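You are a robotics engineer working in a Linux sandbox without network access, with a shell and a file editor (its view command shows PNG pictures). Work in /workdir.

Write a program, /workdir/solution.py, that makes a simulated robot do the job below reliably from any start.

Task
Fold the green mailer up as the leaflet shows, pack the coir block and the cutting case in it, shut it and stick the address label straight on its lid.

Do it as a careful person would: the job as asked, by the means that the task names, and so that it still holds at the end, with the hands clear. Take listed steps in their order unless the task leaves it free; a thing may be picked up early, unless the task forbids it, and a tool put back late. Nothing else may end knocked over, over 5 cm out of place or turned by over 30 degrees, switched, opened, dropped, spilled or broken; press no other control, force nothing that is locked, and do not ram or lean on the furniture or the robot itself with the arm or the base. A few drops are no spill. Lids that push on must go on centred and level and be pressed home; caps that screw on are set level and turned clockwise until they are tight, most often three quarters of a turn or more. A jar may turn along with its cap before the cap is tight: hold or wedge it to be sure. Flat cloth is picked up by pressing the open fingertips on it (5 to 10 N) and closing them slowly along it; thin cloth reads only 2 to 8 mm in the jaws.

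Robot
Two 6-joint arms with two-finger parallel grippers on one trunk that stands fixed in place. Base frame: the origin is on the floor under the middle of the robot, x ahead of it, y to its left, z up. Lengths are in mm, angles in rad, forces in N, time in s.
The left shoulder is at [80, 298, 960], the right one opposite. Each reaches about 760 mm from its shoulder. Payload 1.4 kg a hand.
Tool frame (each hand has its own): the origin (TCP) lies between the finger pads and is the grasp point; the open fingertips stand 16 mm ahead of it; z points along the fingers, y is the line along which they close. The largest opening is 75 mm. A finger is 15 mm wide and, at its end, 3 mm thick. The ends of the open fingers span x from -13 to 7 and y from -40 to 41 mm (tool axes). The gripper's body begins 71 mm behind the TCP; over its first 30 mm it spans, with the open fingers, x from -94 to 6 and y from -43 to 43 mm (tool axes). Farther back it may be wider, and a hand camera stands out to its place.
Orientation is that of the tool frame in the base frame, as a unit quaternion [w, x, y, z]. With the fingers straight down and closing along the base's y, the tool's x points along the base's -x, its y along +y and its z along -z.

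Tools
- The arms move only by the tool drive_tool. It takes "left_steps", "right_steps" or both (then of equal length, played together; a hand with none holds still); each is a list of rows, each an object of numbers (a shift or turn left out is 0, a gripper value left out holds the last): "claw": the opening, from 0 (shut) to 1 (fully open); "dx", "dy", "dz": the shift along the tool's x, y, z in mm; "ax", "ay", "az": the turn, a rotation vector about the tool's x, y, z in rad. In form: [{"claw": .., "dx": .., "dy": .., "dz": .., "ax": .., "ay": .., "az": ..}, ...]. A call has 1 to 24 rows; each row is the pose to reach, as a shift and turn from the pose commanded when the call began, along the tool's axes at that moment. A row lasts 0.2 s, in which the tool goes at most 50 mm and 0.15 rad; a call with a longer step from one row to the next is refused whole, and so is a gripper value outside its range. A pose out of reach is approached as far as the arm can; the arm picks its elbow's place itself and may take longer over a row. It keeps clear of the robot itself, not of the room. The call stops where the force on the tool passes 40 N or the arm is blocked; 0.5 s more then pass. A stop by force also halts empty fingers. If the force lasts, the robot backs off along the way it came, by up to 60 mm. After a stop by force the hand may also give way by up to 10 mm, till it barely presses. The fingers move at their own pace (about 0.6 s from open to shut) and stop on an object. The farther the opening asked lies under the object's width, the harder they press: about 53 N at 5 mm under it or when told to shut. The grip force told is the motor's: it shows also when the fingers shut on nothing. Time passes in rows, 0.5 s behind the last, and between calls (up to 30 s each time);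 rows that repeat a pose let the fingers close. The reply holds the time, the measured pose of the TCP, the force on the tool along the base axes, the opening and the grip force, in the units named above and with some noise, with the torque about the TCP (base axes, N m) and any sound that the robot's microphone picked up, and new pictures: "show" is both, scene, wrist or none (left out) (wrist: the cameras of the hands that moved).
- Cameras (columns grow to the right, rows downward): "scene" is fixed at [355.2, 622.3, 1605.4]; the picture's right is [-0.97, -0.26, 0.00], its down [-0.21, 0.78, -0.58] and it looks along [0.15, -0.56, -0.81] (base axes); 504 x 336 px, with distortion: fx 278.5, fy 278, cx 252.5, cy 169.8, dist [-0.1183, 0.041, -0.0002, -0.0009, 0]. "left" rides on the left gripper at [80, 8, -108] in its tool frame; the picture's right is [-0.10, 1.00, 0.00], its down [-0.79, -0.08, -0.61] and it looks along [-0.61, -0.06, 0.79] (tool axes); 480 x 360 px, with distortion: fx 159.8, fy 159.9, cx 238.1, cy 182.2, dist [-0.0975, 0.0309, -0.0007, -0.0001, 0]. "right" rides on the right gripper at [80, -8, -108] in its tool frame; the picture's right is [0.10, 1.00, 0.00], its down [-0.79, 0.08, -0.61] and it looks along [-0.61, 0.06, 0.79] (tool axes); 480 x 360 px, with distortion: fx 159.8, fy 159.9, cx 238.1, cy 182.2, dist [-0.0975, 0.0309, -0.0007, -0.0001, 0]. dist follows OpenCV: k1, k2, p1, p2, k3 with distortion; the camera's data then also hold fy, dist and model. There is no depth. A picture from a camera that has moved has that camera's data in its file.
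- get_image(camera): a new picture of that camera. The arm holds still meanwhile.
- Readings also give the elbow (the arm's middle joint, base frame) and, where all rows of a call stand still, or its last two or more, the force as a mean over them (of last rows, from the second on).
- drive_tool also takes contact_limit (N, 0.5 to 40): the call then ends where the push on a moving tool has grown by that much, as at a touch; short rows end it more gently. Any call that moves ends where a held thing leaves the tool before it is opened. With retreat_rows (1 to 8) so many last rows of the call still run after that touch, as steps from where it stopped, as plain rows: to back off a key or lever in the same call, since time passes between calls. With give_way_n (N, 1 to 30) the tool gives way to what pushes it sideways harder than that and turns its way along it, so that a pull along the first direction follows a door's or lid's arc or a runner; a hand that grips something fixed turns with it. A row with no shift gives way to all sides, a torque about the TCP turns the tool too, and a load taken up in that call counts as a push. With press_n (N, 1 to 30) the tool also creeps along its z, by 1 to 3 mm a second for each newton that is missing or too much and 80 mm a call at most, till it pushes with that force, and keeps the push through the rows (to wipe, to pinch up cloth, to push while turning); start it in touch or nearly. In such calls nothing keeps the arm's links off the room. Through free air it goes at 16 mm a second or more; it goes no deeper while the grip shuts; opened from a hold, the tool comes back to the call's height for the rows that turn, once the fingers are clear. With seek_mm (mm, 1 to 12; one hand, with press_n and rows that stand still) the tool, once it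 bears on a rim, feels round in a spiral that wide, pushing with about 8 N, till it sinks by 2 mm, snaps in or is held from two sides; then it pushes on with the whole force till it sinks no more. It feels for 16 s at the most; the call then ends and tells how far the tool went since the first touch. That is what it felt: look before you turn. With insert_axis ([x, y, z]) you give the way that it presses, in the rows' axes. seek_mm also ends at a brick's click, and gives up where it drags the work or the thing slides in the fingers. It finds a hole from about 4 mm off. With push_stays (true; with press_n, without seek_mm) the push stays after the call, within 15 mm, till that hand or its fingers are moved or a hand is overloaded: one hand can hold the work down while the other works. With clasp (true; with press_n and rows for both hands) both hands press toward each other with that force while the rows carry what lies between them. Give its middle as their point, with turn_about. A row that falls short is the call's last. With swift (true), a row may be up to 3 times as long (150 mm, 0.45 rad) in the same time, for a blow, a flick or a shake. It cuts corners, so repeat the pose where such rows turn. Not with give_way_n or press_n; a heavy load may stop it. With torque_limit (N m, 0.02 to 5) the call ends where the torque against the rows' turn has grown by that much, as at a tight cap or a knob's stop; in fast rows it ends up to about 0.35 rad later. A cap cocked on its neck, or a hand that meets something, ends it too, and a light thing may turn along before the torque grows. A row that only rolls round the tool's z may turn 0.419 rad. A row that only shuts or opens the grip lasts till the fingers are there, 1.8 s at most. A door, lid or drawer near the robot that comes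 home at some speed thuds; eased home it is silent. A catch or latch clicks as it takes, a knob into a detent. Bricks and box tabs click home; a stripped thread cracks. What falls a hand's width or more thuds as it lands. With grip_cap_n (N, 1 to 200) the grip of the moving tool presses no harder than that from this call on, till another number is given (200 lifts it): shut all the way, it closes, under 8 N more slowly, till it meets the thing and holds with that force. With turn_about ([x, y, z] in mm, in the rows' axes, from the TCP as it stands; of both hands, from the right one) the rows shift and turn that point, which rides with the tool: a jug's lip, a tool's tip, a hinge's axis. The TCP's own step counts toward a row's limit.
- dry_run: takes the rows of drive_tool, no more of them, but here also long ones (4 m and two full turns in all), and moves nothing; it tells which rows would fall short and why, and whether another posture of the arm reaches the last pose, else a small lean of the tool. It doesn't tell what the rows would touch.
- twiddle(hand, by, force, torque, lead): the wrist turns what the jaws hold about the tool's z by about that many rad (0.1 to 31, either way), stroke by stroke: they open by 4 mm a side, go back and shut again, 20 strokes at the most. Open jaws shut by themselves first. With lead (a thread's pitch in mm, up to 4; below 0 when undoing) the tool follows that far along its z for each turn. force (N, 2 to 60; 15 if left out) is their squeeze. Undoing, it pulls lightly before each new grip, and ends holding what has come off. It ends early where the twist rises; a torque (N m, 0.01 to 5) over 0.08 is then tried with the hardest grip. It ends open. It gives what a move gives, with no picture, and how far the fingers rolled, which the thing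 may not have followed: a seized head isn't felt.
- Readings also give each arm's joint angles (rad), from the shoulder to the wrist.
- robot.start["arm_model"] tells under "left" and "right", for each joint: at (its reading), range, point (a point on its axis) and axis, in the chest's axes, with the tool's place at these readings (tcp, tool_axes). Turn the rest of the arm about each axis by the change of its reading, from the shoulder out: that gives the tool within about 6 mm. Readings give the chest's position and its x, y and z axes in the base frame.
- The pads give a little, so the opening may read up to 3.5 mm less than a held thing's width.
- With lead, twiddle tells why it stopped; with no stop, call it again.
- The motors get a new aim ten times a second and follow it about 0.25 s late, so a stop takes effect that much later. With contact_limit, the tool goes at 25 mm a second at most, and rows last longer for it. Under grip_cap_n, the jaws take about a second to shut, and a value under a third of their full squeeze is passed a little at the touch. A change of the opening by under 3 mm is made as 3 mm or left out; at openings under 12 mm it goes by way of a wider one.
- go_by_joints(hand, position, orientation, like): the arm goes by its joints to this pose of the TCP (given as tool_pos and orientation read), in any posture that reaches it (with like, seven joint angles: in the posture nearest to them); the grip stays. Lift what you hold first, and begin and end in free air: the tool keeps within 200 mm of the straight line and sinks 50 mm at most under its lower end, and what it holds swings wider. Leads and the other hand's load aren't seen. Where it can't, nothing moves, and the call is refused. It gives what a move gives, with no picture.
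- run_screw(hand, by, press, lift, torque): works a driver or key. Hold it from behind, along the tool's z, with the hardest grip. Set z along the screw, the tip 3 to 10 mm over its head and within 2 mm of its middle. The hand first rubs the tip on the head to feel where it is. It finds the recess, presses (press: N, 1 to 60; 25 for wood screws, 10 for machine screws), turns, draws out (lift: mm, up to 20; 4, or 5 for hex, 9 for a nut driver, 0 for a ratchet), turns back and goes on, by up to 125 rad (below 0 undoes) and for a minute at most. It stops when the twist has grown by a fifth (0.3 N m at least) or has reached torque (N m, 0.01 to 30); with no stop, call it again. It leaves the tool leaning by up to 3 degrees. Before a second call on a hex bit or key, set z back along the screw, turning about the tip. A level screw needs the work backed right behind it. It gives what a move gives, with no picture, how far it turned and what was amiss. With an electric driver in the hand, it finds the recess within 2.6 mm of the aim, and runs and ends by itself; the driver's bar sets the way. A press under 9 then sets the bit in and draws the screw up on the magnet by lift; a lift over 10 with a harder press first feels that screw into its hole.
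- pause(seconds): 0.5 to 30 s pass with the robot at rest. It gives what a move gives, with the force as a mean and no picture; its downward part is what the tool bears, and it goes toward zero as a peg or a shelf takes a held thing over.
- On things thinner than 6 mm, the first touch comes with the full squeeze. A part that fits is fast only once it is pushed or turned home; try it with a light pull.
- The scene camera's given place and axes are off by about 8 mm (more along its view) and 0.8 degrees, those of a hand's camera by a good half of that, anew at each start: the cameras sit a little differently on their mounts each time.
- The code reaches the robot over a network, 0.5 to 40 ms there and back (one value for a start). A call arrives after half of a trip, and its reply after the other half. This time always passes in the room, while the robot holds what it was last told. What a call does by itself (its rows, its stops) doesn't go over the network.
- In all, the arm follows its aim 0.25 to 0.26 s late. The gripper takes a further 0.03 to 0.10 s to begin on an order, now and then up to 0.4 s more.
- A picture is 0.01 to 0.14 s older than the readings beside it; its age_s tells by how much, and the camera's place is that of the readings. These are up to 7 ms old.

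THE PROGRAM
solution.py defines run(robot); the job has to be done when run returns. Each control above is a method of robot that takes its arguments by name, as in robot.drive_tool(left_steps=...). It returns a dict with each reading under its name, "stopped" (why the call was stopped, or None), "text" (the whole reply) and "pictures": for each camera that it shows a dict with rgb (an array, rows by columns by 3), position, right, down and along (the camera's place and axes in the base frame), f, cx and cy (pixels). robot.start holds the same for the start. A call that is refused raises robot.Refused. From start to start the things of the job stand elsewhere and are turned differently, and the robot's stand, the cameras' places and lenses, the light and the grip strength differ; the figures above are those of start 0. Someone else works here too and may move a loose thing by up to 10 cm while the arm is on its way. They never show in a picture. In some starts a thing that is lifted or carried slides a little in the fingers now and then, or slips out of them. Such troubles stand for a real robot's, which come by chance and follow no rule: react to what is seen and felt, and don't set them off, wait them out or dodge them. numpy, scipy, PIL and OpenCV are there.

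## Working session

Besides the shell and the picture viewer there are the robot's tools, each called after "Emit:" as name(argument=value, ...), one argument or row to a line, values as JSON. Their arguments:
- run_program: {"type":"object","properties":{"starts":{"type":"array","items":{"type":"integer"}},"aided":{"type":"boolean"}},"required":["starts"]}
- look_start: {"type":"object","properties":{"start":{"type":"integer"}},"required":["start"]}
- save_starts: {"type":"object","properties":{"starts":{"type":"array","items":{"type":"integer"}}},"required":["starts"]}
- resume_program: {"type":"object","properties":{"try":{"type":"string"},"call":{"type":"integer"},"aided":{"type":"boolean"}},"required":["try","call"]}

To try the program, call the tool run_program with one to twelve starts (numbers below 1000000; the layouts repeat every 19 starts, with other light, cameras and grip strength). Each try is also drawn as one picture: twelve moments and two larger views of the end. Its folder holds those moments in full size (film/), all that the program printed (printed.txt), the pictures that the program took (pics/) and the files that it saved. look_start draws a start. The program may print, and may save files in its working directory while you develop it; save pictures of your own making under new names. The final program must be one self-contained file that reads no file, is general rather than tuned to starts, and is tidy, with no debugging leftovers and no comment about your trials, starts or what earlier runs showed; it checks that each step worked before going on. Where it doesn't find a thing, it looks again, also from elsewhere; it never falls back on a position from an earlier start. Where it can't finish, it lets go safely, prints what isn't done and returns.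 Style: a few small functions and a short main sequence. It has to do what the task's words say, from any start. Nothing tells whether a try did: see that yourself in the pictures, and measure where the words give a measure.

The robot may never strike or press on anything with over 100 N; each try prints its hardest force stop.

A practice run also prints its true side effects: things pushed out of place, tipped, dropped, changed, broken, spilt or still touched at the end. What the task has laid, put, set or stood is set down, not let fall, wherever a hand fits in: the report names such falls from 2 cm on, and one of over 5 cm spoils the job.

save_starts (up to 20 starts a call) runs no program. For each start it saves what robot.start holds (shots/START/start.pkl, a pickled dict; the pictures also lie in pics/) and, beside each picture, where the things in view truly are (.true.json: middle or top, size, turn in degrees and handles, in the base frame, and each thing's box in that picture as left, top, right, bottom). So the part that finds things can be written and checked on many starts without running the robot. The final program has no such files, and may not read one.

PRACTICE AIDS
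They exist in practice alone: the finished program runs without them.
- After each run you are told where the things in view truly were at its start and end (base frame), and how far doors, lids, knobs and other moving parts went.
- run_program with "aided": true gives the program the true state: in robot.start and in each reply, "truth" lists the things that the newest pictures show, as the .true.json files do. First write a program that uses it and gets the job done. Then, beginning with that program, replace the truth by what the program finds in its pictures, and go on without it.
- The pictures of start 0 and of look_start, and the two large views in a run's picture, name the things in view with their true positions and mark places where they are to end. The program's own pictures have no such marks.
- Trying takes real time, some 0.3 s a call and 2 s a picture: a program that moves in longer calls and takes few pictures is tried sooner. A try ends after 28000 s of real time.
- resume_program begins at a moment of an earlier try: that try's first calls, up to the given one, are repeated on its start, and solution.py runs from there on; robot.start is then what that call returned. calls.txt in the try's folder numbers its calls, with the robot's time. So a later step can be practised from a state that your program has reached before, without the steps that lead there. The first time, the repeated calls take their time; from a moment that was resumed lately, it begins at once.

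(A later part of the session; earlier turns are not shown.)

```bash
cd /workdir && ls && cat src/8q_label.py && cat build
```

```text
__pycache__
b
box.py
build
chk.py
devlib.py
dry.py
ed.py
final_v1.py
fold.py
kin2.py
lg
lib.py
ll
log.txt
mot2.py
old
opt.py
pics
runs
sheet.py
shots
sim.py
simhooks.py
solution.py
src
start0
steps.py
tmp
vis.py
# ---------------------------------------------------------------- the label

LID_TOP = 61
DABBING = aim(-12, 22, 55)


@dataclass
class LabelHold:
    """How the right hand takes the label: at its left (1) or right (-1) free corner, and how it is turned."""
    corner: int
    heading: float
    roll: float
    pitch: float
    flip: float                                              # the label's turn on the lid

    @property
    def place(self):
        return Pose(vec(2, 0, LID_TOP), turn(Z, self.flip))

    def way(self, pitch, z=0, **more):
        return Way(vec(-25, (42 - 3 * sin(self.heading) ** 2) * self.corner, z), turn(Z, self.heading) @ aim(pitch - 90, 0, self.roll), **more)

    def laying(self, z=5, **more):
        return self.way(13 + abs(self.heading) / 8, z, **more)

    def hanging(self, z):
        """The label's pose while it hangs from the fingers, which are at a height."""
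        way = self.laying(0)
        R = turn(unit(np.cross(way.p, Z)), 10) @ turn(np.cross(Z, way.R[:, 2]) / norm(way.R[:2, 2]), 13 + abs(self.heading) / 8)
        return Pose(way.p + z * Z - R @ way.p, R)

    def peeling(self, outer=0, deeper=0):
        """The grip, and waypoints that lift the label off from there, its short edge first."""
        grip = self.way(self.pitch, gap=30 + self.pitch / 6)
        grip.p += outer * vec(-0.4, self.corner, 0) + deeper * (grip.R[:, 2] - Z)
        lifts = ((1, 0, 5, 8), (2, 1, 10, 18), (4, 2, 16, 28), (6, 4, 24, 26), (10, 6, 36, 15), (12, 12, 52, 0), (8, 16, 70, 0))
        return grip, [Way(grip.p + vec(u, -self.corner * v, z + self.pitch / 6),
                          grip.R @ turn(Z, roll * self.corner * cos(self.heading))) for u, v, z, roll in lifts]

    def pinning(self, z):
        """The left fingertips over the label's far side."""
        return Way(self.place((22, -10 * self.corner, z)), DABBING)


def plan_label(rig, label):
    """The hold with which the right arm best reaches both the feeder and the lid."""
    left, right = rig.arms
    box = cKDTree(card_points(right.frame, rig.angles))

    def spheres(arm, way, frame):
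        return arm.spheres(arm.joints(frame(way.p), frame.R @ way.R), 20)

    def merit(hold):
        grip, lifts = hold.peeling()
        spare = [ease(rig, right, way, label) for way in (grip, behind(grip, 35), lifts[2], lifts[-1])]
        lids = [right.frame @ hold.place @ Pose(NIL, turn(Z, skew)) for skew in (-8, 8)]
        spare += [ease(rig, right, way, *lids) for way in (hold.laying(), behind(hold.laying(), 20))]
        spare += [clearance(spheres(right, way, label), box).min() / 2 + 4 for way in (grip, lifts[2])]
        between = spheres(left, hold.pinning(0), right.frame)[:, None] - spheres(right, hold.laying(), right.frame @ hold.place)
        spare.append((norm(between, axis=2) - RADII[:, None] - RADII)[len(HAND):].min() / 6 - 2)
        return 2 * min(*spare, 6) - abs(hold.heading + 5 * hold.corner) / 30 - hold.pitch / 6 - hold.flip / 180

    options = product((-1, 1), range(-15, 91, 15), (-90, 90), (15, 22, 30, 38, 45), (0, 180))
    return max((LabelHold(corner, -corner * skew, *rest) for corner, skew, *rest in options), key=merit)


def peel(rig, label, grip, lifts):
    """Raise the label's corner with the lower finger, pinch it and lift; if it clings to the feeder, let it go again."""
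    right, upward = rig.right, grip.R[:, 1] * np.sign(grip.R[2, 1])
    pinched = Way(grip.p - 5 * grip.R[2, 2] * Z, gap=0)
    rig.go(right, behind(grip, 30), grip, Way(pinched.p + upward * grip.gap / 2), frame=label, step=10)
    rig.go(right, pinched, Way(), Way(), frame=label, step=5, grip_cap_n=200)
    rig.go(right, *lifts[:5], Way(), Way(), frame=label, step=4)
    if right.lag[2] < -15:
        rig.go(right, lifts[1], pinched, grip, Way(), behind(grip, 35), frame=label, step=6)
        return False
    rig.go(right, *lifts[5:], frame=label, step=6)
    return True


def label_on_feeder(rig, height):
    """The label's pose as the right hand sees it from a height above its last place, or None."""
    right, label = rig.right, rig.things['label']
    over = ROOM.inverse(label.p) + 30 * unit((label.p - shoulder(right.side)) * vec(1, 1, 0)) + height * Z
    rig.travel(right, Way(over, outstretched(right, label.p)), ROOM)
    label, score = search_thing(rig.view(right), 'label', label, 40, 30)
    return label if score > 0.45 else None


def take_label(rig):
    """Peel the label off its feeder by a corner."""
    right = rig.right
    right.holds = None
    label = label_on_feeder(rig, 90) or find_thing(rig, 'label') and label_on_feeder(rig, 90)
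    if label is None:
        raise Trouble('the label could not be made out')
    rig.things['label'], rig.feeder = label, feeder_points(label)
    rig.label_hold = plan_label(rig, label)
    tries = [rig.label_hold.peeling(outer, 2 * (rig.tries % 3)) for outer in (0, 4, 7)]
    rig.travel(right, behind(tries[0][0], 35), label)
    rig.settle(right)
    for grip, lifts in tries:
        if peel(rig, label, grip, lifts):
            right.holds, right.grasped = 'label', 0
            return
    raise Trouble('the label did not come off the feeder')


def label_offset(view, frame, hanging=None):
    """How the label would lie in a level frame, if it were laid flat from where it hangs or lies."""
    expected = hanging or Pose(2 * Z, np.eye(3))
    view.pose = ROOM @ (frame @ expected).inverse @ view.pose
    rough, score = search_thing(view, 'label on green', ROOM, 24, 35)
    fitted = fit_label(view, rough, 22 if hanging else 0)
    if score < (0.25 if fitted else 0.45):
        raise Trouble('the label was not seen over the lid')
    pose = expected @ ROOM.inverse @ (fitted or rough)
    quaternion = Rotation.from_matrix(pose.R).as_quat()
    return Pose(pose.p * vec(1, 1, 0), turn(Z, 2 * bearing(quaternion[[3, 2]])))


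OVER_LID = Way(vec(75, -8, 140), aim(-25, 25, 60), gap=0)


def aim_label(rig, frame, hanging=None):
    """The frame in which the right hand would have the label straight on the lid, and how far that is from the present one."""
    try:
        view = rig.look(rig.left)
    except Trouble:                                          # a label that hangs askew hides much of the mailer
        view = rig.view(rig.left)
    better = levelled(rig.left.frame) @ rig.label_hold.place @ label_offset(view, frame, hanging).inverse
    return better, max(norm(better.p - frame.p), 3 * abs(wrap(better.yaw - frame.yaw)))


def lay_label(rig, hold):
    """Set the label straight over the lid and lower it; return the frame in which the hand then is."""
    left, right = rig.arms
    frame = levelled(right.frame) @ hold.place
    rig.travel(right, hold.laying(80), frame)
    rig.travel(left, OVER_LID)
    for _ in range(5):
        rig.go(right, hold.laying(72), hold.laying(64), frame=frame, step=6)
        frame, amiss = aim_label(rig, frame, hold.hanging(64))
        if amiss < 4:
            break
    with suppress(Trouble):                                  # from here on the label sticks
        rig.go(right, hold.laying(72), hold.laying(8), frame=frame, step=6)
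        better, amiss = aim_label(rig, frame)
        if amiss > 10:
            frame = better
            rig.go(right, hold.laying(8), frame=frame, step=6)
            rig.look(left)
    return frame


def dab(point, force=6):
    return [Way(point + 20 * Z), *touch_down(point + Z)[1:], Way(push=-force * Z), Way(push=-force * Z)]


def leave_label(rig, hold, frame):
    """Open the right fingers and draw them out from under the label's corner, backwards if the arm can."""
    right, way = rig.right, hold.laying(7, gap=8)
    right.holds = None
    with suppress(Trouble):
        rig.go(right, way, Way(), frame=frame)
    exits = [unit(share * hold.corner * Y - way.R[:, 2]) for share in (0, 1, 4)]
    out = max(exits, key=lambda out: min(ease(rig, right, Way(way.p + 30 * out, way.R), frame), 2))
    for shift in (15 * out, 28 * out, 36 * out + 10 * Z):
        with suppress(Trouble):
            rig.go(right, Way(way.p + shift), frame=frame, step=5)


def stick_label(rig):
    """Lay the label on the lid, pin it with the left fingertips and let go."""
    left = rig.left
    if rig.right.holds != 'label' or label_on_feeder(rig, 170):
        take_label(rig)
    hold = rig.label_hold
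    frame = lay_label(rig, hold)
    with suppress(Trouble):
        rig.go(rig.right, hold.laying(), frame=frame, step=4)
        rig.go(left, hold.pinning(45))
        rig.go(left, *dab(hold.pinning(0).p), Way(push=-3 * Z), frame=levelled(left.frame))
    leave_label(rig, hold, frame)


def smooth_label(rig):
    """Dab the label down all over, and see that it lies straight."""
    left, place = rig.left, rig.label_hold.place
    lift_off(rig, left, 30)
    rig.travel(left, Way((40, 110, 150), DABBING, gap=0))
    rest(rig, rig.right)
    for v, u in product((0, 14, 28, 42, -14, -28, -42), (0, 14, 27, -14, -27)):
        with suppress(Trouble):
            rig.go(left, *dab(vec(u, v, 0)), Way(), Way(vec(u, v, 20)), frame=levelled(left.frame) @ place)
    rig.travel(left, OVER_LID)
    offset = label_offset(rig.look(left), levelled(left.frame) @ place)
    rest(rig, left)
    if abs(offset.yaw) > 5:
        print('Not done: the label is not straight')


#!/bin/bash
# ./build 'dict(...)' -> dev solution.py ; ./build final
cd /workdir; cat $(LC_ALL=C ls src/[0-9]*.py) > fold.py; python3 -m py_compile fold.py || exit 1
if [ "$1" = final ]; then cp fold.py solution.py; else (cat fold.py; echo; echo "CFG = ${1:-dict()}"; cat devlib.py) > solution.py; fi
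```

```bash
cd /workdir && ./build final && wc -l solution.py && diff final_v1.py solution.py | head -250 && python3 -m pyflakes solution.py 2>/dev/null | head
```

```text
2148 solution.py
466a467,475
> def robust_step(slopes, offsets, change, doubt, trust, scale):
>     """The further change of some parameters that explains most of the offsets, and what is left of them."""
>     move = np.zeros(len(doubt))
>     for _ in range(4):
>         weight = trust / (scale ** 2 + (offsets - slopes @ move) ** 2)
>         move = np.linalg.solve(slopes.T * weight @ slopes + np.diag(doubt ** -2.0), slopes.T * weight @ offsets - change / doubt ** 2)
>     return move, offsets - slopes @ move
> 
> 
493,497c502
<         slopes, offsets, move = slopes[seen], offsets[seen], np.zeros(len(doubt))
<         for _ in range(4):
<             weight = 0.3 / ((reach / 3) ** 2 + (offsets - slopes @ move) ** 2)
<             move = np.linalg.solve(slopes.T * weight @ slopes + np.diag(doubt ** -2.0),
<                                    slopes.T * weight @ offsets - change / doubt ** 2)
---
>         move, misses = robust_step(slopes[seen], offsets[seen], change, doubt, 0.3, reach / 3)
501c506
<     count = int((abs(offsets - slopes @ move) < 1.3).sum())
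---
>     count = int((abs(misses) < 1.3).sum())
585a591,618
> WHITE_RIM = np.array([(u, v, -np.sign(u), 0) for u in (-35, 13) for v in range(-46, 47, 4)] +     # with inward normals
>                      [(u, v, 0, -np.sign(v)) for u in range(-32, 11, 3) for v in (-50, 50)], float)
> 
> 
> def fit_label(view, rough, sag):
>     """The label's pose by the rim of its white part, or None; from end to end it sags by about an angle."""
>     rim, inward = WHITE_RIM[:, :2], WHITE_RIM[:, 2:]
>     change, doubt = np.zeros(7), vec(15, 15, 8, 10, 10, 10, 8)
> 
>     def placed(change):
>         return rough @ Pose(change[:3], turn(change[3:6]))
> 
>     def pixels(change, points):
>         return view.project(placed(change)(np.c_[points, -np.radians(sag + change[6]) * points[:, 1] ** 2 / 200]))
> 
>     for reach in np.geomspace(8, 2, 10):
>         now = pixels(change, rim)
>         normal = unit((pixels(change, rim + inward[:, ::-1]) - now)[:, ::-1] * vec(1, -1))
>         normal *= np.sign(((pixels(change, rim + inward) - now) * normal).sum(1))[:, None]
>         offsets = edge_offsets(view, now, normal, round(reach))
>         white = sample(view.rgb, (now + normal * (np.nan_to_num(offsets) + 2.5)[:, None])[None])[0].min(1) > 100
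>         seen = np.isfinite(offsets) & view.shows(now) & white
>         slopes = np.stack([((pixels(change + d, rim) - now) * normal).sum(1) for d in np.eye(7)], 1)
>         move, misses = robust_step(slopes[seen], offsets[seen], change, doubt, 2, reach / 4)
>         change += move
>     return placed(change) if (abs(misses) < 0.8).sum() > 35 else None
> 
> 
1841c1874
<         return Pose(LID_TOP * Z, turn(Z, self.flip))
---
>         return Pose(vec(2, 0, LID_TOP), turn(Z, self.flip))
1932,1936c1965,1971
< def label_offset(view, expected):
<     """How the label lies in its own plane, relative to where it is expected."""
<     view.pose = ROOM @ expected.inverse @ view.pose
<     pose, score = search_thing(view, 'label on green', ROOM, 24, 35)
<     if score < 0.45:
---
> def label_offset(view, frame, hanging=None):
>     """How the label would lie in a level frame, if it were laid flat from where it hangs or lies."""
>     expected = hanging or Pose(2 * Z, np.eye(3))
>     view.pose = ROOM @ (frame @ expected).inverse @ view.pose
>     rough, score = search_thing(view, 'label on green', ROOM, 24, 35)
>     fitted = fit_label(view, rough, 22 if hanging else 0)
>     if score < (0.25 if fitted else 0.45):
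1938c1973,1975
<     return ROOM.inverse @ pose
---
>     pose = expected @ ROOM.inverse @ (fitted or rough)
>     quaternion = Rotation.from_matrix(pose.R).as_quat()
>     return Pose(pose.p * vec(1, 1, 0), turn(Z, 2 * bearing(quaternion[[3, 2]])))
1943a1981,1990
> def aim_label(rig, frame, hanging=None):
>     """The frame in which the right hand would have the label straight on the lid, and how far that is from the present one."""
>     try:
>         view = rig.look(rig.left)
>     except Trouble:                                          # a label that hangs askew hides much of the mailer
>         view = rig.view(rig.left)
>     better = levelled(rig.left.frame) @ rig.label_hold.place @ label_offset(view, frame, hanging).inverse
>     return better, max(norm(better.p - frame.p), 3 * abs(wrap(better.yaw - frame.yaw)))
> 
> 
1950c1997
<     for _ in range(2):
---
>     for _ in range(5):
1952,1953c1999,2001
<         offset = label_offset(rig.look(left), frame @ hold.hanging(64))
<         frame = levelled(left.frame) @ hold.place @ offset.inverse
---
>         frame, amiss = aim_label(rig, frame, hold.hanging(64))
>         if amiss < 4:
>             break
1955,1958c2003,2005
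<         rig.go(right, hold.laying(64), hold.laying(8), frame=frame, step=6)
<         offset = label_offset(rig.look(left), frame @ Pose(2 * Z, np.eye(3)))
<         better = levelled(left.frame) @ hold.place @ offset.inverse
<         if norm((better.p - frame.p)[:2]) > 8 or abs(wrap(better.yaw - frame.yaw)) > 2.5:
---
>         rig.go(right, hold.laying(72), hold.laying(8), frame=frame, step=6)
>         better, amiss = aim_label(rig, frame)
>         if amiss > 10:
2002c2049
<     for u, v in ((0, 0), (25, -38), (25, 38), (0, 38), (0, -38), (-25, 0), (-25, -38), (-25, 38)):
---
>     for v, u in product((0, 14, 28, 42, -14, -28, -42), (0, 14, 27, -14, -27)):
```

Emit:
run_program(
  starts=[116,135,100,119,82,83,84,85,86,87,88,89],
)

```text
start 116: the program ran to its end; ended at 903 s after 426 calls; force stops 0; side effects: none; picture: runs/113_start116/film.png
truly, at the start (base frame, mm): green mailer middle [387.0, 83.0, 736.0], turned -36.0 degrees; coir block middle [473.0, 383.0, 743.0], turned -163.0 degrees; green mailer inside top [390.0, 87.0, 738.0], turned -36.0 degrees; cutting case middle [344.0, 350.0, 743.0], turned -178.0 degrees; address label middle [283.0, -281.0, 810.0], turned -100.0 degrees; green mailer front wall middle [340.0, 18.0, 736.0], turned to 0.0 degrees (shut 90.0, open 0.0); green mailer left front ear middle [247.0, 86.0, 736.0], turned to -0.0 degrees (shut 90.0, open 0.0); green mailer left back ear middle [340.0, 215.0, 736.0], turned to 0.0 degrees (shut 90.0, open 0.0); green mailer right front ear middle [434.0, -48.0, 736.0], turned to -0.0 degrees (shut 90.0, open 0.0); green mailer left inner wall middle [233.0, 194.0, 736.0], turned to -0.0 degrees (shut 90.0, open 0.0); green mailer left wall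 top middle [258.0, 176.0, 736.0], turned to -0.0 degrees (shut 90.0, open 0.0); green mailer left lid wing middle [395.0, 276.0, 736.0], turned to 0.0 degrees (shut 90.0, open 0.0); green mailer left outer wall middle [285.0, 157.0, 736.0], turned to -0.0 degrees (shut 90.0, open 0.0); label feeder middle [330.0, -289.0, 772.0], turned -100.0 degrees; green mailer right outer wall middle [489.0, 10.0, 736.0], turned to -0.0 degrees (shut 90.0, open 0.0); green mailer back wall middle [434.0, 149.0, 736.0], turned to -0.0 degrees (shut 90.0, open 0.0)
truly, at the end (base frame, mm): green mailer inside top [480.0, -47.0, 738.0], turned -89.0 degrees; address label middle [473.0, -47.0, 795.0], turned -89.0 degrees; label feeder middle [330.0, -289.0, 772.0], turned -101.0 degrees; green mailer right wall top middle [478.0, -139.0, 796.0], turned to 88.7 degrees (shut 90.0, open 0.0); green mailer right outer wall middle [478.0, -143.0, 766.0], turned to 89.5 degrees (shut 90.0, open 0.0); green mailer right inner wall middle [478.0, -136.0, 767.0], turned to 90.6 degrees (shut 90.0, open 0.0); green mailer right lid wing middle [479.0, -132.0, 772.0], turned to 89.1 degrees (shut 90.0, open 0.0); green mailer left wall top middle [474.0, 46.0, 796.0], turned to 86.9 degrees (shut 90.0, open 0.0); green mailer front wall middle [424.0, -48.0, 766.0], turned to 89.3 degrees (shut 90.0, open 0.0); green mailer tuck flap middle [427.0, -48.0, 765.0], turned to 88.1 degrees (shut 90.0, open 0.0); green mailer left front ear middle [445.0, 45.0, 765.0], turned to 89.4 degrees (shut 90.0, open 0.0); green mailer lid middle [476.0, -47.0, 793.0], turned to 91.5 degrees (shut 90.0, open 0.0); green mailer left outer wall middle [474.0, 49.0, 766.0], turned to 89.5 degrees (shut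 90.0, open 0.0); green mailer left inner wall middle [474.0, 42.0, 767.0], turned to 92.4 degrees (shut 90.0, open 0.0)
truly, parts that move: green mailer front wall turns from 90 (shut) to 0 (open) degrees: 0 at the start, 0 to 149 on the way, 89.3 at the end; green mailer left front ear turns from 90 (shut) to 0 (open) degrees: -0 at the start, -29.1 to 155.1 on the way, 89.4 at the end; green mailer left back ear turns from 90 (shut) to 0 (open) degrees: 0 at the start, -1.2 to 153.6 on the way, 89.5 at the end; green mailer right front ear turns from 90 (shut) to 0 (open) degrees: -0 at the start, -29.1 to 154 on the way, 89.4 at the end; green mailer left inner wall turns from 90 (shut) to 0 (open) degrees: -0 at the start, -0 to 108.8 on the way, 92.4 at the end; green mailer left wall top turns from 90 (shut) to 0 (open) degrees: -0 at the start, -0.1 to 99.2 on the way, 86.9 at the end; green mailer left lid wing turns from 90 (shut) to 0 (open) degrees: 0 at the start, 0 to 172 on the way, 103.3 at the end; green mailer left outer wall turns from 90 (shut) to 0 (open) degrees: -0 at the start, -6.2 to 90.4 on the way, 89.5 at the end
clear_table: the coir block is not in the hand

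start 135: the program ran to its end; ended at 857 s after 413 calls; force stops 0; side effects: swap label is still touched; picture: runs/113_start135/film.png
truly, at the start (base frame, mm): green mailer middle [387.0, 83.0, 736.0], turned -36.0 degrees; coir block middle [473.0, 383.0, 743.0], turned -163.0 degrees; green mailer inside top [390.0, 87.0, 738.0], turned -36.0 degrees; cutting case middle [344.0, 350.0, 743.0], turned -178.0 degrees; address label middle [283.0, -281.0, 810.0], turned -100.0 degrees; green mailer left back ear middle [340.0, 215.0, 736.0], turned to 0.0 degrees (shut 90.0, open 0.0); green mailer left inner wall middle [233.0, 194.0, 736.0], turned to -0.0 degrees (shut 90.0, open 0.0); green mailer left wall top middle [258.0, 176.0, 736.0], turned to -0.0 degrees (shut 90.0, open 0.0); green mailer front wall middle [340.0, 18.0, 736.0], turned to 0.0 degrees (shut 90.0, open 0.0); green mailer left lid wing middle [395.0, 276.0, 736.0], turned to 0.0 degrees (shut 90.0, open 0.0); green mailer left outer wall middle [285.0, 157.0, 736.0], turned to -0.0 degrees (shut 90.0, open 0.0); green mailer left front ear middle [247.0, 86.0, 736.0], turned to -0.0 degrees (shut 90.0, open 0.0); green mailer right front ear middle [434.0, -48.0, 736.0], turned to -0.0 degrees (shut 90.0, open 0.0); green mailer back wall middle [434.0, 149.0, 736.0], turned to -0.0 degrees (shut 90.0, open 0.0); green mailer lid middle [481.0, 214.0, 736.0], turned to -0.0 degrees (shut 90.0, open 0.0); label feeder middle [330.0, -289.0, 772.0], turned -100.0 degrees
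truly, at the end (base frame, mm): address label middle [360.0, -392.0, 928.0], turned -178.0 degrees; label feeder middle [330.0, -289.0, 772.0], turned -101.0 degrees; green mailer right wall top middle [486.0, -134.0, 796.0], turned to 86.6 degrees (shut 90.0, open 0.0); green mailer right outer wall middle [486.0, -138.0, 766.0], turned to 89.5 degrees (shut 90.0, open 0.0); green mailer right inner wall middle [487.0, -130.0, 767.0], turned to 92.7 degrees (shut 90.0, open 0.0); green mailer left wall top middle [487.0, 51.0, 796.0], turned to 85.4 degrees (shut 90.0, open 0.0); green mailer left front ear middle [458.0, 51.0, 765.0], turned to 89.4 degrees (shut 90.0, open 0.0); green mailer left outer wall middle [487.0, 54.0, 766.0], turned to 89.5 degrees (shut 90.0, open 0.0); green mailer front wall middle [435.0, -41.0, 766.0], turned to 89.2 degrees (shut 90.0, open 0.0); green mailer tuck flap middle [438.0, -41.0, 765.0], turned to 88.2 degrees (shut 90.0, open 0.0); green mailer lid middle [487.0, -42.0, 793.0], turned to 91.4 degrees (shut 90.0, open 0.0); green mailer left inner wall middle [487.0, 47.0, 767.0], turned to 93.8 degrees (shut 90.0, open 0.0); green mailer left lid wing middle [488.0, 38.0, 772.0], turned to 103.3 degrees (shut 90.0, open 0.0)
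truly, parts that move: green mailer left back ear turns from 90 (shut) to 0 (open) degrees: 0 at the start, -1.2 to 155.9 on the way, 89.5 at the end; green mailer left inner wall turns from 90 (shut) to 0 (open) degrees: -0 at the start, -1.6 to 111.3 on the way, 93.8 at the end; green mailer left wall top turns from 90 (shut) to 0 (open) degrees: -0 at the start, -3.8 to 99.4 on the way, 85.4 at the end; green mailer front wall turns from 90 (shut) to 0 (open) degrees: 0 at the start, 0 to 149.3 on the way, 89.2 at the end; green mailer left lid wing turns from 90 (shut) to 0 (open) degrees: 0 at the start, 0 to 172 on the way, 103.3 at the end; green mailer left outer wall turns from 90 (shut) to 0 (open) degrees: -0 at the start, -6.8 to 90.4 on the way, 89.5 at the end; green mailer left front ear turns from 90 (shut) to 0 (open) degrees: -0 at the start, -30.4 to 155.9 on the way, 89.4 at the end; green mailer right front ear turns from 90 (shut) to 0 (open) degrees: -0 at the start, -30.4 to 151.8 on the way, 89.4 at the end
stick_label: the label was not seen over the lid
stick_label: the right arm cannot reach [476. -60. 862.]
stick_label: the left arm cannot reach [418. -30. 880.]
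stick_label: the left arm cannot reach [418. -30. 880.]
stick_label: the left arm cannot reach [418. -30. 880.]
Not done: stick label, smooth label

start 100: the program ran to its end; ended at 915 s after 439 calls; force stops 0; side effects: swap label is still touched; picture: runs/113_start100/film.png
truly, at the start (base frame, mm): green mailer middle [384.0, 103.0, 736.0], turned -84.0 degrees; coir block middle [635.0, 342.0, 743.0], turned -144.0 degrees; green mailer inside top [388.0, 103.0, 738.0], turned -84.0 degrees; cutting case middle [537.0, 347.0, 743.0], turned 96.0 degrees; address label middle [350.0, -298.0, 810.0], turned -76.0 degrees; green mailer right front ear middle [317.0, -20.0, 736.0], turned to -0.0 degrees (shut 90.0, open 0.0); green mailer right outer wall middle [398.0, -22.0, 736.0], turned to -0.0 degrees (shut 90.0, open 0.0); green mailer front wall middle [304.0, 94.0, 736.0], turned to 0.0 degrees (shut 90.0, open 0.0); green mailer right wall top middle [401.0, -54.0, 736.0], turned to -0.0 degrees (shut 90.0, open 0.0); green mailer right inner wall middle [405.0, -86.0, 736.0], turned to -0.0 degrees (shut 90.0, open 0.0); green mailer left wall top middle [367.0, 260.0, 736.0], turned to -0.0 degrees (shut 90.0, open 0.0); green mailer left outer wall middle [371.0, 228.0, 736.0], turned to -0.0 degrees (shut 90.0, open 0.0); green mailer left inner wall middle [364.0, 292.0, 736.0], turned to -0.0 degrees (shut 90.0, open 0.0); green mailer left front ear middle [293.0, 209.0, 736.0], turned to -0.0 degrees (shut 90.0, open 0.0); green mailer right back ear middle [476.0, -3.0, 736.0], turned to 0.0 degrees (shut 90.0, open 0.0); green mailer left back ear middle [451.0, 226.0, 736.0], turned to 0.0 degrees (shut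 90.0, open 0.0)
truly, at the end (base frame, mm): address label middle [312.0, -411.0, 926.0], turned 4.0 degrees; label feeder middle [397.0, -287.0, 772.0], turned -76.0 degrees; green mailer right wall top middle [481.0, -152.0, 796.0], turned to 87.0 degrees (shut 90.0, open 0.0); green mailer right outer wall middle [481.0, -155.0, 766.0], turned to 89.5 degrees (shut 90.0, open 0.0); green mailer right inner wall middle [481.0, -148.0, 767.0], turned to 92.3 degrees (shut 90.0, open 0.0); green mailer right lid wing middle [482.0, -143.0, 772.0], turned to 91.2 degrees (shut 90.0, open 0.0); green mailer front wall middle [431.0, -58.0, 766.0], turned to 89.2 degrees (shut 90.0, open 0.0); green mailer tuck flap middle [434.0, -58.0, 765.0], turned to 88.2 degrees (shut 90.0, open 0.0); green mailer lid middle [483.0, -59.0, 793.0], turned to 91.4 degrees (shut 90.0, open 0.0); green mailer left wall top middle [484.0, 34.0, 796.0], turned to 85.3 degrees (shut 90.0, open 0.0); green mailer left front ear middle [455.0, 34.0, 765.0], turned to 89.4 degrees (shut 90.0, open 0.0); green mailer left outer wall middle [484.0, 37.0, 766.0], turned to 89.5 degrees (shut 90.0, open 0.0); green mailer left inner wall middle [484.0, 30.0, 767.0], turned to 93.9 degrees (shut 90.0, open 0.0)
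truly, parts that move: green mailer right front ear turns from 90 (shut) to 0 (open) degrees: -0 at the start, -29.6 to 154.6 on the way, 89.4 at the end; green mailer right outer wall turns from 90 (shut) to 0 (open) degrees: -0 at the start, -0 to 90.4 on the way, 89.5 at the end; green mailer front wall turns from 90 (shut) to 0 (open) degrees: 0 at the start, 0 to 149.1 on the way, 89.2 at the end; green mailer right wall top turns from 90 (shut) to 0 (open) degrees: -0 at the start, -0.1 to 98.9 on the way, 87 at the end; green mailer right inner wall turns from 90 (shut) to 0 (open) degrees: -0 at the start, -0 to 111.6 on the way, 92.3 at the end; green mailer left wall top turns from 90 (shut) to 0 (open) degrees: -0 at the start, -4.2 to 99 on the way, 85.3 at the end; green mailer left outer wall turns from 90 (shut) to 0 (open) degrees: -0 at the start, -5.2 to 90.4 on the way, 89.5 at the end; green mailer left inner wall turns from 90 (shut) to 0 (open) degrees: -0 at the start, -2.6 to 111.6 on the way, 93.9 at the end
clear_table: stopped in row 3 (left hand): the held thing left the tool; the commanded pose is now the measured one
stick_label: the right arm cannot reach [477. -46. 865.]
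stick_label: the left arm cannot reach [412. -48. 879.]
stick_label: the left arm cannot reach [412. -48. 879.]
stick_label: the left arm cannot reach [412. -48. 879.]
stick_label: the left arm cannot reach [412. -48. 879.]
Not done: stick label, smooth label

start 119: the program ran to its end; ended at 922 s after 429 calls; force stops 0; side effects: none; picture: runs/113_start119/film.png
truly, at the start (base frame, mm): green mailer middle [384.0, 103.0, 736.0], turned -84.0 degrees; coir block middle [635.0, 342.0, 743.0], turned -144.0 degrees; green mailer inside top [388.0, 103.0, 738.0], turned -84.0 degrees; cutting case middle [537.0, 347.0, 743.0], turned 96.0 degrees; address label middle [350.0, -298.0, 810.0], turned -76.0 degrees; green mailer right front ear middle [317.0, -20.0, 736.0], turned to -0.0 degrees (shut 90.0, open 0.0); green mailer right outer wall middle [398.0, -22.0, 736.0], turned to -0.0 degrees (shut 90.0, open 0.0); green mailer front wall middle [304.0, 94.0, 736.0], turned to 0.0 degrees (shut 90.0, open 0.0); green mailer right wall top middle [401.0, -54.0, 736.0], turned to -0.0 degrees (shut 90.0, open 0.0); green mailer right inner wall middle [405.0, -86.0, 736.0], turned to -0.0 degrees (shut 90.0, open 0.0); green mailer right back ear middle [476.0, -3.0, 736.0], turned to 0.0 degrees (shut 90.0, open 0.0); green mailer back wall middle [465.0, 112.0, 736.0], turned to -0.0 degrees (shut 90.0, open 0.0); green mailer left front ear middle [293.0, 209.0, 736.0], turned to -0.0 degrees (shut 90.0, open 0.0); label feeder middle [397.0, -287.0, 772.0], turned -76.0 degrees; green mailer left outer wall middle [371.0, 228.0, 736.0], turned to -0.0 degrees (shut 90.0, open 0.0); green mailer right lid wing middle [555.0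, 15.0, 736.0], turned to 0.0 degrees (shut 90.0, open 0.0)
truly, at the end (base frame, mm): green mailer inside top [492.0, -60.0, 738.0], turned -89.0 degrees; address label middle [491.0, -60.0, 795.0], turned -89.0 degrees; label feeder middle [397.0, -287.0, 772.0], turned -77.0 degrees; green mailer right wall top middle [490.0, -153.0, 796.0], turned to 88.6 degrees (shut 90.0, open 0.0); green mailer right outer wall middle [490.0, -156.0, 766.0], turned to 89.5 degrees (shut 90.0, open 0.0); green mailer right inner wall middle [490.0, -149.0, 767.0], turned to 90.7 degrees (shut 90.0, open 0.0); green mailer right lid wing middle [491.0, -145.0, 772.0], turned to 91.1 degrees (shut 90.0, open 0.0); green mailer front wall middle [436.0, -61.0, 766.0], turned to 89.2 degrees (shut 90.0, open 0.0); green mailer tuck flap middle [439.0, -61.0, 765.0], turned to 88.1 degrees (shut 90.0, open 0.0); green mailer lid middle [488.0, -60.0, 793.0], turned to 91.5 degrees (shut 90.0, open 0.0); green mailer left wall top middle [486.0, 32.0, 796.0], turned to 87.7 degrees (shut 90.0, open 0.0); green mailer left front ear middle [457.0, 32.0, 765.0], turned to 89.4 degrees (shut 90.0, open 0.0); green mailer left outer wall middle [486.0, 36.0, 766.0], turned to 89.5 degrees (shut 90.0, open 0.0)
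truly, parts that move: green mailer right front ear turns from 90 (shut) to 0 (open) degrees: -0 at the start, -30.1 to 152.1 on the way, 89.4 at the end; green mailer right outer wall turns from 90 (shut) to 0 (open) degrees: -0 at the start, -1.4 to 90.4 on the way, 89.5 at the end; green mailer front wall turns from 90 (shut) to 0 (open) degrees: 0 at the start, 0 to 149.2 on the way, 89.2 at the end; green mailer right wall top turns from 90 (shut) to 0 (open) degrees: -0 at the start, -0.1 to 98.7 on the way, 88.6 at the end; green mailer right inner wall turns from 90 (shut) to 0 (open) degrees: -0 at the start, -0 to 111.1 on the way, 90.7 at the end; green mailer right back ear turns from 90 (shut) to 0 (open) degrees: 0 at the start, -6.1 to 159.9 on the way, 89.5 at the end; green mailer back wall turns from 90 (shut) to 0 (open) degrees: -0 at the start, -0.1 to 91.3 on the way, 91.2 at the end; green mailer left front ear turns from 90 (shut) to 0 (open) degrees: -0 at the start, -30.1 to 156.3 on the way, 89.4 at the end
smooth_label: no free way for the right arm

start 82: the program ran to its end; ended at 886 s after 416 calls; force stops 0; side effects: none; picture: runs/113_start82/film.png
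truly, at the start (base frame, mm): green mailer middle [459.0, 78.0, 736.0], turned -75.0 degrees; coir block middle [420.0, 384.0, 743.0], turned 107.0 degrees; green mailer inside top [463.0, 79.0, 738.0], turned -75.0 degrees; cutting case middle [588.0, 373.0, 743.0], turned -63.0 degrees; address label middle [423.0, -266.0, 810.0], turned -103.0 degrees; green mailer right front ear middle [412.0, -54.0, 736.0], turned to -0.0 degrees (shut 90.0, open 0.0); green mailer front wall middle [381.0, 57.0, 736.0], turned to 0.0 degrees (shut 90.0, open 0.0); green mailer right outer wall middle [492.0, -43.0, 736.0], turned to -0.0 degrees (shut 90.0, open 0.0); green mailer right wall top middle [501.0, -75.0, 736.0], turned to -0.0 degrees (shut 90.0, open 0.0); green mailer right inner wall middle [509.0, -106.0, 736.0], turned to -0.0 degrees (shut 90.0, open 0.0); green mailer left front ear middle [352.0, 168.0, 736.0], turned to -0.0 degrees (shut 90.0, open 0.0); label feeder middle [470.0, -277.0, 772.0], turned -103.0 degrees; green mailer right back ear middle [566.0, -12.0, 736.0], turned to 0.0 degrees (shut 90.0, open 0.0); green mailer left outer wall middle [426.0, 199.0, 736.0], turned to -0.0 degrees (shut 90.0, open 0.0); green mailer back wall middle [537.0, 99.0, 736.0], turned to -0.0 degrees (shut 90.0, open 0.0); green mailer left inner wall middle [409.0, 261.0, 736.0], turned to -0.0 degrees (shut 90.0, open 0.0)
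truly, at the end (base frame, mm): green mailer inside top [504.0, -60.0, 738.0], turned -94.0 degrees; address label middle [503.0, -63.0, 795.0], turned -93.0 degrees; label feeder middle [470.0, -277.0, 772.0], turned -103.0 degrees; green mailer right wall top middle [494.0, -153.0, 796.0], turned to 88.2 degrees (shut 90.0, open 0.0); green mailer right outer wall middle [493.0, -156.0, 766.0], turned to 89.5 degrees (shut 90.0, open 0.0); green mailer right inner wall middle [494.0, -149.0, 767.0], turned to 91.1 degrees (shut 90.0, open 0.0); green mailer right lid wing middle [495.0, -144.0, 772.0], turned to 91.1 degrees (shut 90.0, open 0.0); green mailer front wall middle [448.0, -57.0, 766.0], turned to 89.3 degrees (shut 90.0, open 0.0); green mailer tuck flap middle [451.0, -57.0, 765.0], turned to 88.1 degrees (shut 90.0, open 0.0); green mailer lid middle [500.0, -60.0, 793.0], turned to 91.5 degrees (shut 90.0, open 0.0); green mailer left wall top middle [506.0, 32.0, 796.0], turned to 87.9 degrees (shut 90.0, open 0.0); green mailer left front ear middle [477.0, 34.0, 765.0], turned to 89.4 degrees (shut 90.0, open 0.0)
truly, parts that move: green mailer right front ear turns from 90 (shut) to 0 (open) degrees: -0 at the start, -29.8 to 152.9 on the way, 89.4 at the end; green mailer front wall turns from 90 (shut) to 0 (open) degrees: 0 at the start, 0 to 149.2 on the way, 89.3 at the end; green mailer right outer wall turns from 90 (shut) to 0 (open) degrees: -0 at the start, -1.2 to 90.4 on the way, 89.5 at the end; green mailer right wall top turns from 90 (shut) to 0 (open) degrees: -0 at the start, -0.1 to 98.9 on the way, 88.2 at the end; green mailer right inner wall turns from 90 (shut) to 0 (open) degrees: -0 at the start, -0 to 110.7 on the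 way, 91.1 at the end; green mailer left front ear turns from 90 (shut) to 0 (open) degrees: -0 at the start, -29.8 to 155 on the way, 89.4 at the end; green mailer right back ear turns from 90 (shut) to 0 (open) degrees: 0 at the start, -6.1 to 160.2 on the way, 89.5 at the end; green mailer left outer wall turns from 90 (shut) to 0 (open) degrees: -0 at the start, -4.8 to 90.4 on the way, 89.5 at the end

start 83: the program ran to its end; ended at 897 s after 413 calls; force stops 0; side effects: none; picture: runs/113_start83/film.png
truly, at the start (base frame, mm): green mailer middle [480.0, 72.0, 736.0], turned -80.0 degrees; coir block middle [536.0, 462.0, 743.0], turned 24.0 degrees; green mailer inside top [484.0, 72.0, 738.0], turned -80.0 degrees; cutting case middle [569.0, 329.0, 743.0], turned 177.0 degrees; address label middle [472.0, -315.0, 810.0], turned -74.0 degrees; green mailer right front ear middle [421.0, -55.0, 736.0], turned to -0.0 degrees (shut 90.0, open 0.0); green mailer front wall middle [401.0, 58.0, 736.0], turned to -0.0 degrees (shut 90.0, open 0.0); green mailer right outer wall middle [502.0, -52.0, 736.0], turned to -0.0 degrees (shut 90.0, open 0.0); green mailer right wall top middle [507.0, -84.0, 736.0], turned to -0.0 degrees (shut 90.0, open 0.0); green mailer right inner wall middle [513.0, -116.0, 736.0], turned to -0.0 degrees (shut 90.0, open 0.0); green mailer left front ear middle [382.0, 171.0, 736.0], turned to -0.0 degrees (shut 90.0, open 0.0); green mailer right back ear middle [578.0, -28.0, 736.0], turned to 0.0 degrees (shut 90.0, open 0.0); green mailer left outer wall middle [459.0, 195.0, 736.0], turned to -0.0 degrees (shut 90.0, open 0.0); label feeder middle [519.0, -302.0, 772.0], turned -74.0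 degrees; green mailer back wall middle [560.0, 85.0, 736.0], turned to -0.0 degrees (shut 90.0, open 0.0); green mailer left wall top middle [453.0, 228.0, 736.0], turned to -0.0 degrees (shut 90.0, open 0.0)
truly, at the end (base frame, mm): green mailer inside top [503.0, -61.0, 738.0], turned -93.0 degrees; address label middle [500.0, -65.0, 795.0], turned -93.0 degrees; label feeder middle [519.0, -302.0, 772.0], turned -74.0 degrees; green mailer right wall top middle [494.0, -153.0, 795.0], turned to 91.6 degrees (shut 90.0, open 0.0); green mailer right outer wall middle [494.0, -157.0, 766.0], turned to 89.5 degrees (shut 90.0, open 0.0); green mailer right inner wall middle [494.0, -150.0, 767.0], turned to 87.7 degrees (shut 90.0, open 0.0); green mailer right lid wing middle [496.0, -145.0, 772.0], turned to 92.1 degrees (shut 90.0, open 0.0); green mailer front wall middle [447.0, -58.0, 766.0], turned to 89.3 degrees (shut 90.0, open 0.0); green mailer tuck flap middle [450.0, -58.0, 765.0], turned to 88.1 degrees (shut 90.0, open 0.0); green mailer lid middle [500.0, -61.0, 793.0], turned to 91.5 degrees (shut 90.0, open 0.0); green mailer left wall top middle [504.0, 32.0, 796.0], turned to 86.4 degrees (shut 90.0, open 0.0)
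truly, parts that move: green mailer right front ear turns from 90 (shut) to 0 (open) degrees: -0 at the start, -30.4 to 153.7 on the way, 89.4 at the end; green mailer front wall turns from 90 (shut) to 0 (open) degrees: -0 at the start, -0 to 149.4 on the way, 89.3 at the end; green mailer right outer wall turns from 90 (shut) to 0 (open) degrees: -0 at the start, -1.5 to 90.5 on the way, 89.5 at the end; green mailer right wall top turns from 90 (shut) to 0 (open) degrees: -0 at the start, -0.1 to 98.6 on the way, 91.6 at the end; green mailer right inner wall turns from 90 (shut) to 0 (open) degrees: -0 at the start, -0 to 111.4 on the way, 87.7 at the end; green mailer left front ear turns from 90 (shut) to 0 (open) degrees: -0 at the start, -30.4 to 154.6 on the way, 89.4 at the end; green mailer right back ear turns from 90 (shut) to 0 (open) degrees: 0 at the start, -6.3 to 164.5 on the way, 89.5 at the end; green mailer left outer wall turns from 90 (shut) to 0 (open) degrees: -0 at the start, -5.1 to 90.4 on the way, 89.5 at the end

start 84: the program ran to its end; ended at 872 s after 409 calls; force stops 0; side effects: none; picture: runs/113_start84/film.png
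truly, at the start (base frame, mm): green mailer middle [422.0, 158.0, 736.0], turned -81.0 degrees; coir block middle [365.0, 491.0, 743.0], turned 52.0 degrees; green mailer inside top [426.0, 158.0, 738.0], turned -81.0 degrees; cutting case middle [599.0, 391.0, 743.0], turned 122.0 degrees; address label middle [529.0, -189.0, 810.0], turned -125.0 degrees; green mailer left wall top middle [397.0, 314.0, 736.0], turned to -0.0 degrees (shut 90.0, open 0.0); green mailer left inner wall middle [392.0, 346.0, 736.0], turned to -0.0 degrees (shut 90.0, open 0.0); green mailer left outer wall middle [402.0, 282.0, 736.0], turned to -0.0 degrees (shut 90.0, open 0.0); green mailer left front ear middle [325.0, 259.0, 736.0], turned to -0.0 degrees (shut 90.0, open 0.0); green mailer right front ear middle [361.0, 32.0, 736.0], turned to -0.0 degrees (shut 90.0, open 0.0); green mailer left back ear middle [482.0, 284.0, 736.0], turned to 0.0 degrees (shut 90.0, open 0.0); green mailer front wall middle [342.0, 145.0, 736.0], turned to 0.0 degrees (shut 90.0, open 0.0); green mailer right outer wall middle [441.0, 34.0, 736.0], turned to -0.0 degrees (shut 90.0, open 0.0); green mailer right wall top middle [447.0, 1.0, 736.0], turned to -0.0 degrees (shut 90.0, open 0.0); green mailer right inner wall middle [452.0, -30.0, 736.0], turned to -0.0 degrees (shut 90.0, open 0.0); green mailer back wall middle [502.0, 170.0, 736.0], turned to -0.0 degrees (shut 90.0, open 0.0)
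truly, at the end (base frame, mm): green mailer inside top [489.0, -30.0, 738.0], turned -89.0 degrees; address label middle [489.0, -27.0, 795.0], turned -91.0 degrees; label feeder middle [569.0, -217.0, 772.0], turned -126.0 degrees; green mailer right wall top middle [487.0, -123.0, 796.0], turned to 88.6 degrees (shut 90.0, open 0.0); green mailer right outer wall middle [487.0, -126.0, 766.0], turned to 89.5 degrees (shut 90.0, open 0.0); green mailer right inner wall middle [487.0, -119.0, 767.0], turned to 90.7 degrees (shut 90.0, open 0.0); green mailer right lid wing middle [488.0, -114.0, 772.0], turned to 93.0 degrees (shut 90.0, open 0.0); green mailer left wall top middle [484.0, 62.0, 796.0], turned to 89.1 degrees (shut 90.0, open 0.0); green mailer left front ear middle [455.0, 62.0, 765.0], turned to 89.4 degrees (shut 90.0, open 0.0); green mailer left outer wall middle [484.0, 66.0, 766.0], turned to 89.5 degrees (shut 90.0, open 0.0); green mailer left inner wall middle [484.0, 59.0, 767.0], turned to 90.2 degrees (shut 90.0, open 0.0); green mailer front wall middle [434.0, -31.0, 766.0], turned to 89.3 degrees (shut 90.0, open 0.0); green mailer tuck flap middle [437.0, -31.0, 765.0], turned to 88.1 degrees (shut 90.0, open 0.0); green mailer lid middle [486.0, -30.0, 793.0], turned to 91.5 degrees (shut 90.0, open 0.0)
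truly, parts that move: green mailer left wall top turns from 90 (shut) to 0 (open) degrees: -0 at the start, -4.5 to 98.6 on the way, 89.1 at the end; green mailer left inner wall turns from 90 (shut) to 0 (open) degrees: -0 at the start, -3.4 to 111.5 on the way, 90.2 at the end; green mailer left outer wall turns from 90 (shut) to 0 (open) degrees: -0 at the start, -5.1 to 90.4 on the way, 89.5 at the end; green mailer left front ear turns from 90 (shut) to 0 (open) degrees: -0 at the start, -32 to 154.9 on the way, 89.4 at the end; green mailer right front ear turns from 90 (shut) to 0 (open) degrees: -0 at the start, -32 to 153.7 on the way, 89.4 at the end; green mailer left back ear turns from 90 (shut) to 0 (open) degrees: 0 at the start, -1.2 to 156.5 on the way, 89.5 at the end; green mailer front wall turns from 90 (shut) to 0 (open) degrees: 0 at the start, 0 to 149.6 on the way, 89.3 at the end; green mailer right outer wall turns from 90 (shut) to 0 (open) degrees: -0 at the start, -1.7 to 90.4 on the way, 89.5 at the end

start 85: the program ran to its end; ended at 866 s after 410 calls; force stops 0; side effects: none; picture: runs/113_start85/film.png
truly, at the start (base frame, mm): green mailer middle [451.0, -16.0, 736.0], turned -31.0 degrees; coir block middle [349.0, 460.0, 743.0], turned 127.0 degrees; green mailer inside top [453.0, -12.0, 738.0], turned -31.0 degrees; cutting case middle [414.0, 337.0, 743.0], turned 20.0 degrees; address label middle [329.0, -313.0, 810.0], turned -102.0 degrees; green mailer left front ear middle [311.0, -25.0, 736.0], turned to -0.0 degrees (shut 90.0, open 0.0); green mailer left back ear middle [394.0, 112.0, 736.0], turned to 0.0 degrees (shut 90.0, open 0.0); green mailer left lid wing middle [443.0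, 176.0, 736.0], turned to 0.0 degrees (shut 90.0, open 0.0); green mailer left inner wall middle [288.0, 82.0, 736.0], turned to -0.0 degrees (shut 90.0, open 0.0); green mailer left outer wall middle [344.0, 49.0, 736.0], turned to -0.0 degrees (shut 90.0, open 0.0); green mailer left wall top middle [315.0, 66.0, 736.0], turned to -0.0 degrees (shut 90.0, open 0.0); green mailer front wall middle [409.0, -85.0, 736.0], turned to 0.0 degrees (shut 90.0, open 0.0); green mailer lid middle [534.0, 121.0, 736.0], turned to -0.0 degrees (shut 90.0, open 0.0); green mailer back wall middle [493.0, 54.0, 736.0], turned to -0.0 degrees (shut 90.0, open 0.0); green mailer tuck flap middle [573.0, 186.0, 736.0], turned to -0.0 degrees (shut 90.0, open 0.0); green mailer right front ear middle [508.0, -143.0, 736.0], turned to -0.0 degrees (shut 90.0, open 0.0)
truly, at the end (base frame, mm): green mailer inside top [491.0, -53.0, 738.0], turned -90.0 degrees; address label middle [488.0, -51.0, 795.0], turned -90.0 degrees; label feeder middle [376.0, -323.0, 772.0], turned -102.0 degrees; green mailer right wall top middle [487.0, -146.0, 796.0], turned to 88.2 degrees (shut 90.0, open 0.0); green mailer right outer wall middle [487.0, -149.0, 766.0], turned to 89.5 degrees (shut 90.0, open 0.0); green mailer right inner wall middle [487.0, -142.0, 767.0], turned to 91.1 degrees (shut 90.0, open 0.0); green mailer right lid wing middle [489.0, -137.0, 772.0], turned to 90.6 degrees (shut 90.0, open 0.0); green mailer front wall middle [435.0, -53.0, 766.0], turned to 89.3 degrees (shut 90.0, open 0.0); green mailer tuck flap middle [438.0, -53.0, 765.0], turned to 88.1 degrees (shut 90.0, open 0.0); green mailer lid middle [487.0, -53.0, 793.0], turned to 91.4 degrees (shut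 90.0, open 0.0); green mailer left wall top middle [487.0, 40.0, 796.0], turned to 87.2 degrees (shut 90.0, open 0.0); green mailer left front ear middle [457.0, 39.0, 765.0], turned to 89.4 degrees (shut 90.0, open 0.0); green mailer left outer wall middle [487.0, 43.0, 766.0], turned to 89.5 degrees (shut 90.0, open 0.0); green mailer left inner wall middle [487.0, 36.0, 767.0], turned to 92.1 degrees (shut 90.0, open 0.0)
truly, parts that move: green mailer left front ear turns from 90 (shut) to 0 (open) degrees: -0 at the start, -29.8 to 155.9 on the way, 89.4 at the end; green mailer left back ear turns from 90 (shut) to 0 (open) degrees: 0 at the start, -1.2 to 157.1 on the way, 89.5 at the end; green mailer left lid wing turns from 90 (shut) to 0 (open) degrees: 0 at the start, 0 to 172 on the way, 103.3 at the end; green mailer left inner wall turns from 90 (shut) to 0 (open) degrees: -0 at the start, -4.8 to 109.3 on the way, 92.1 at the end; green mailer left outer wall turns from 90 (shut) to 0 (open) degrees: -0 at the start, -5.3 to 90.4 on the way, 89.5 at the end; green mailer left wall top turns from 90 (shut) to 0 (open) degrees: -0 at the start, -4.9 to 99.1 on the way, 87.2 at the end; green mailer front wall turns from 90 (shut) to 0 (open) degrees: 0 at the start, 0 to 149.1 on the way, 89.3 at the end; green mailer lid turns from 90 (shut) to 0 (open) degrees: -0 at the start, -14.5 to 91.5 on the way, 91.4 at the end

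start 86: the program ran to its end; ended at 925 s after 433 calls; force stops 0; side effects: none; picture: runs/113_start86/film.png
truly, at the start (base frame, mm): green mailer middle [379.0, 11.0, 736.0], turned -122.0 degrees; coir block middle [319.0, 303.0, 743.0], turned 48.0 degrees; green mailer inside top [382.0, 9.0, 738.0], turned -122.0 degrees; cutting case middle [476.0, 376.0, 743.0], turned 69.0 degrees; address label middle [463.0, -340.0, 810.0], turned -95.0 degrees; green mailer right outer wall middle [313.0, -95.0, 736.0], turned to -0.0 degrees (shut 90.0, open 0.0); green mailer right wall top middle [296.0, -123.0, 736.0], turned to -0.0 degrees (shut 90.0, open 0.0); green mailer right inner wall middle [279.0, -151.0, 736.0], turned to 0.0 degrees (shut 90.0, open 0.0); green mailer left front ear middle [371.0, 151.0, 736.0], turned to -0.0 degrees (shut 90.0, open 0.0); green mailer right back ear middle [386.0, -128.0, 736.0], turned to 0.0 degrees (shut 90.0, open 0.0); green mailer right front ear middle [251.0, -45.0, 736.0], turned to -0.0 degrees (shut 90.0, open 0.0); green mailer left wall top middle [462.0, 146.0, 736.0], turned to -0.0 degrees (shut 90.0, open 0.0); green mailer left outer wall middle [445.0, 118.0, 736.0], turned to -0.0 degrees (shut 90.0, open 0.0); green mailer left inner wall middle [479.0, 173.0, 736.0], turned to -0.0 degrees (shut 90.0, open 0.0); green mailer back wall middle [448.0, -31.0, 736.0], turned to -0.0 degrees (shut 90.0, open 0.0); green mailer front wall middle [310.0, 54.0, 736.0], turned to 0.0 degrees (shut 90.0, open 0.0)
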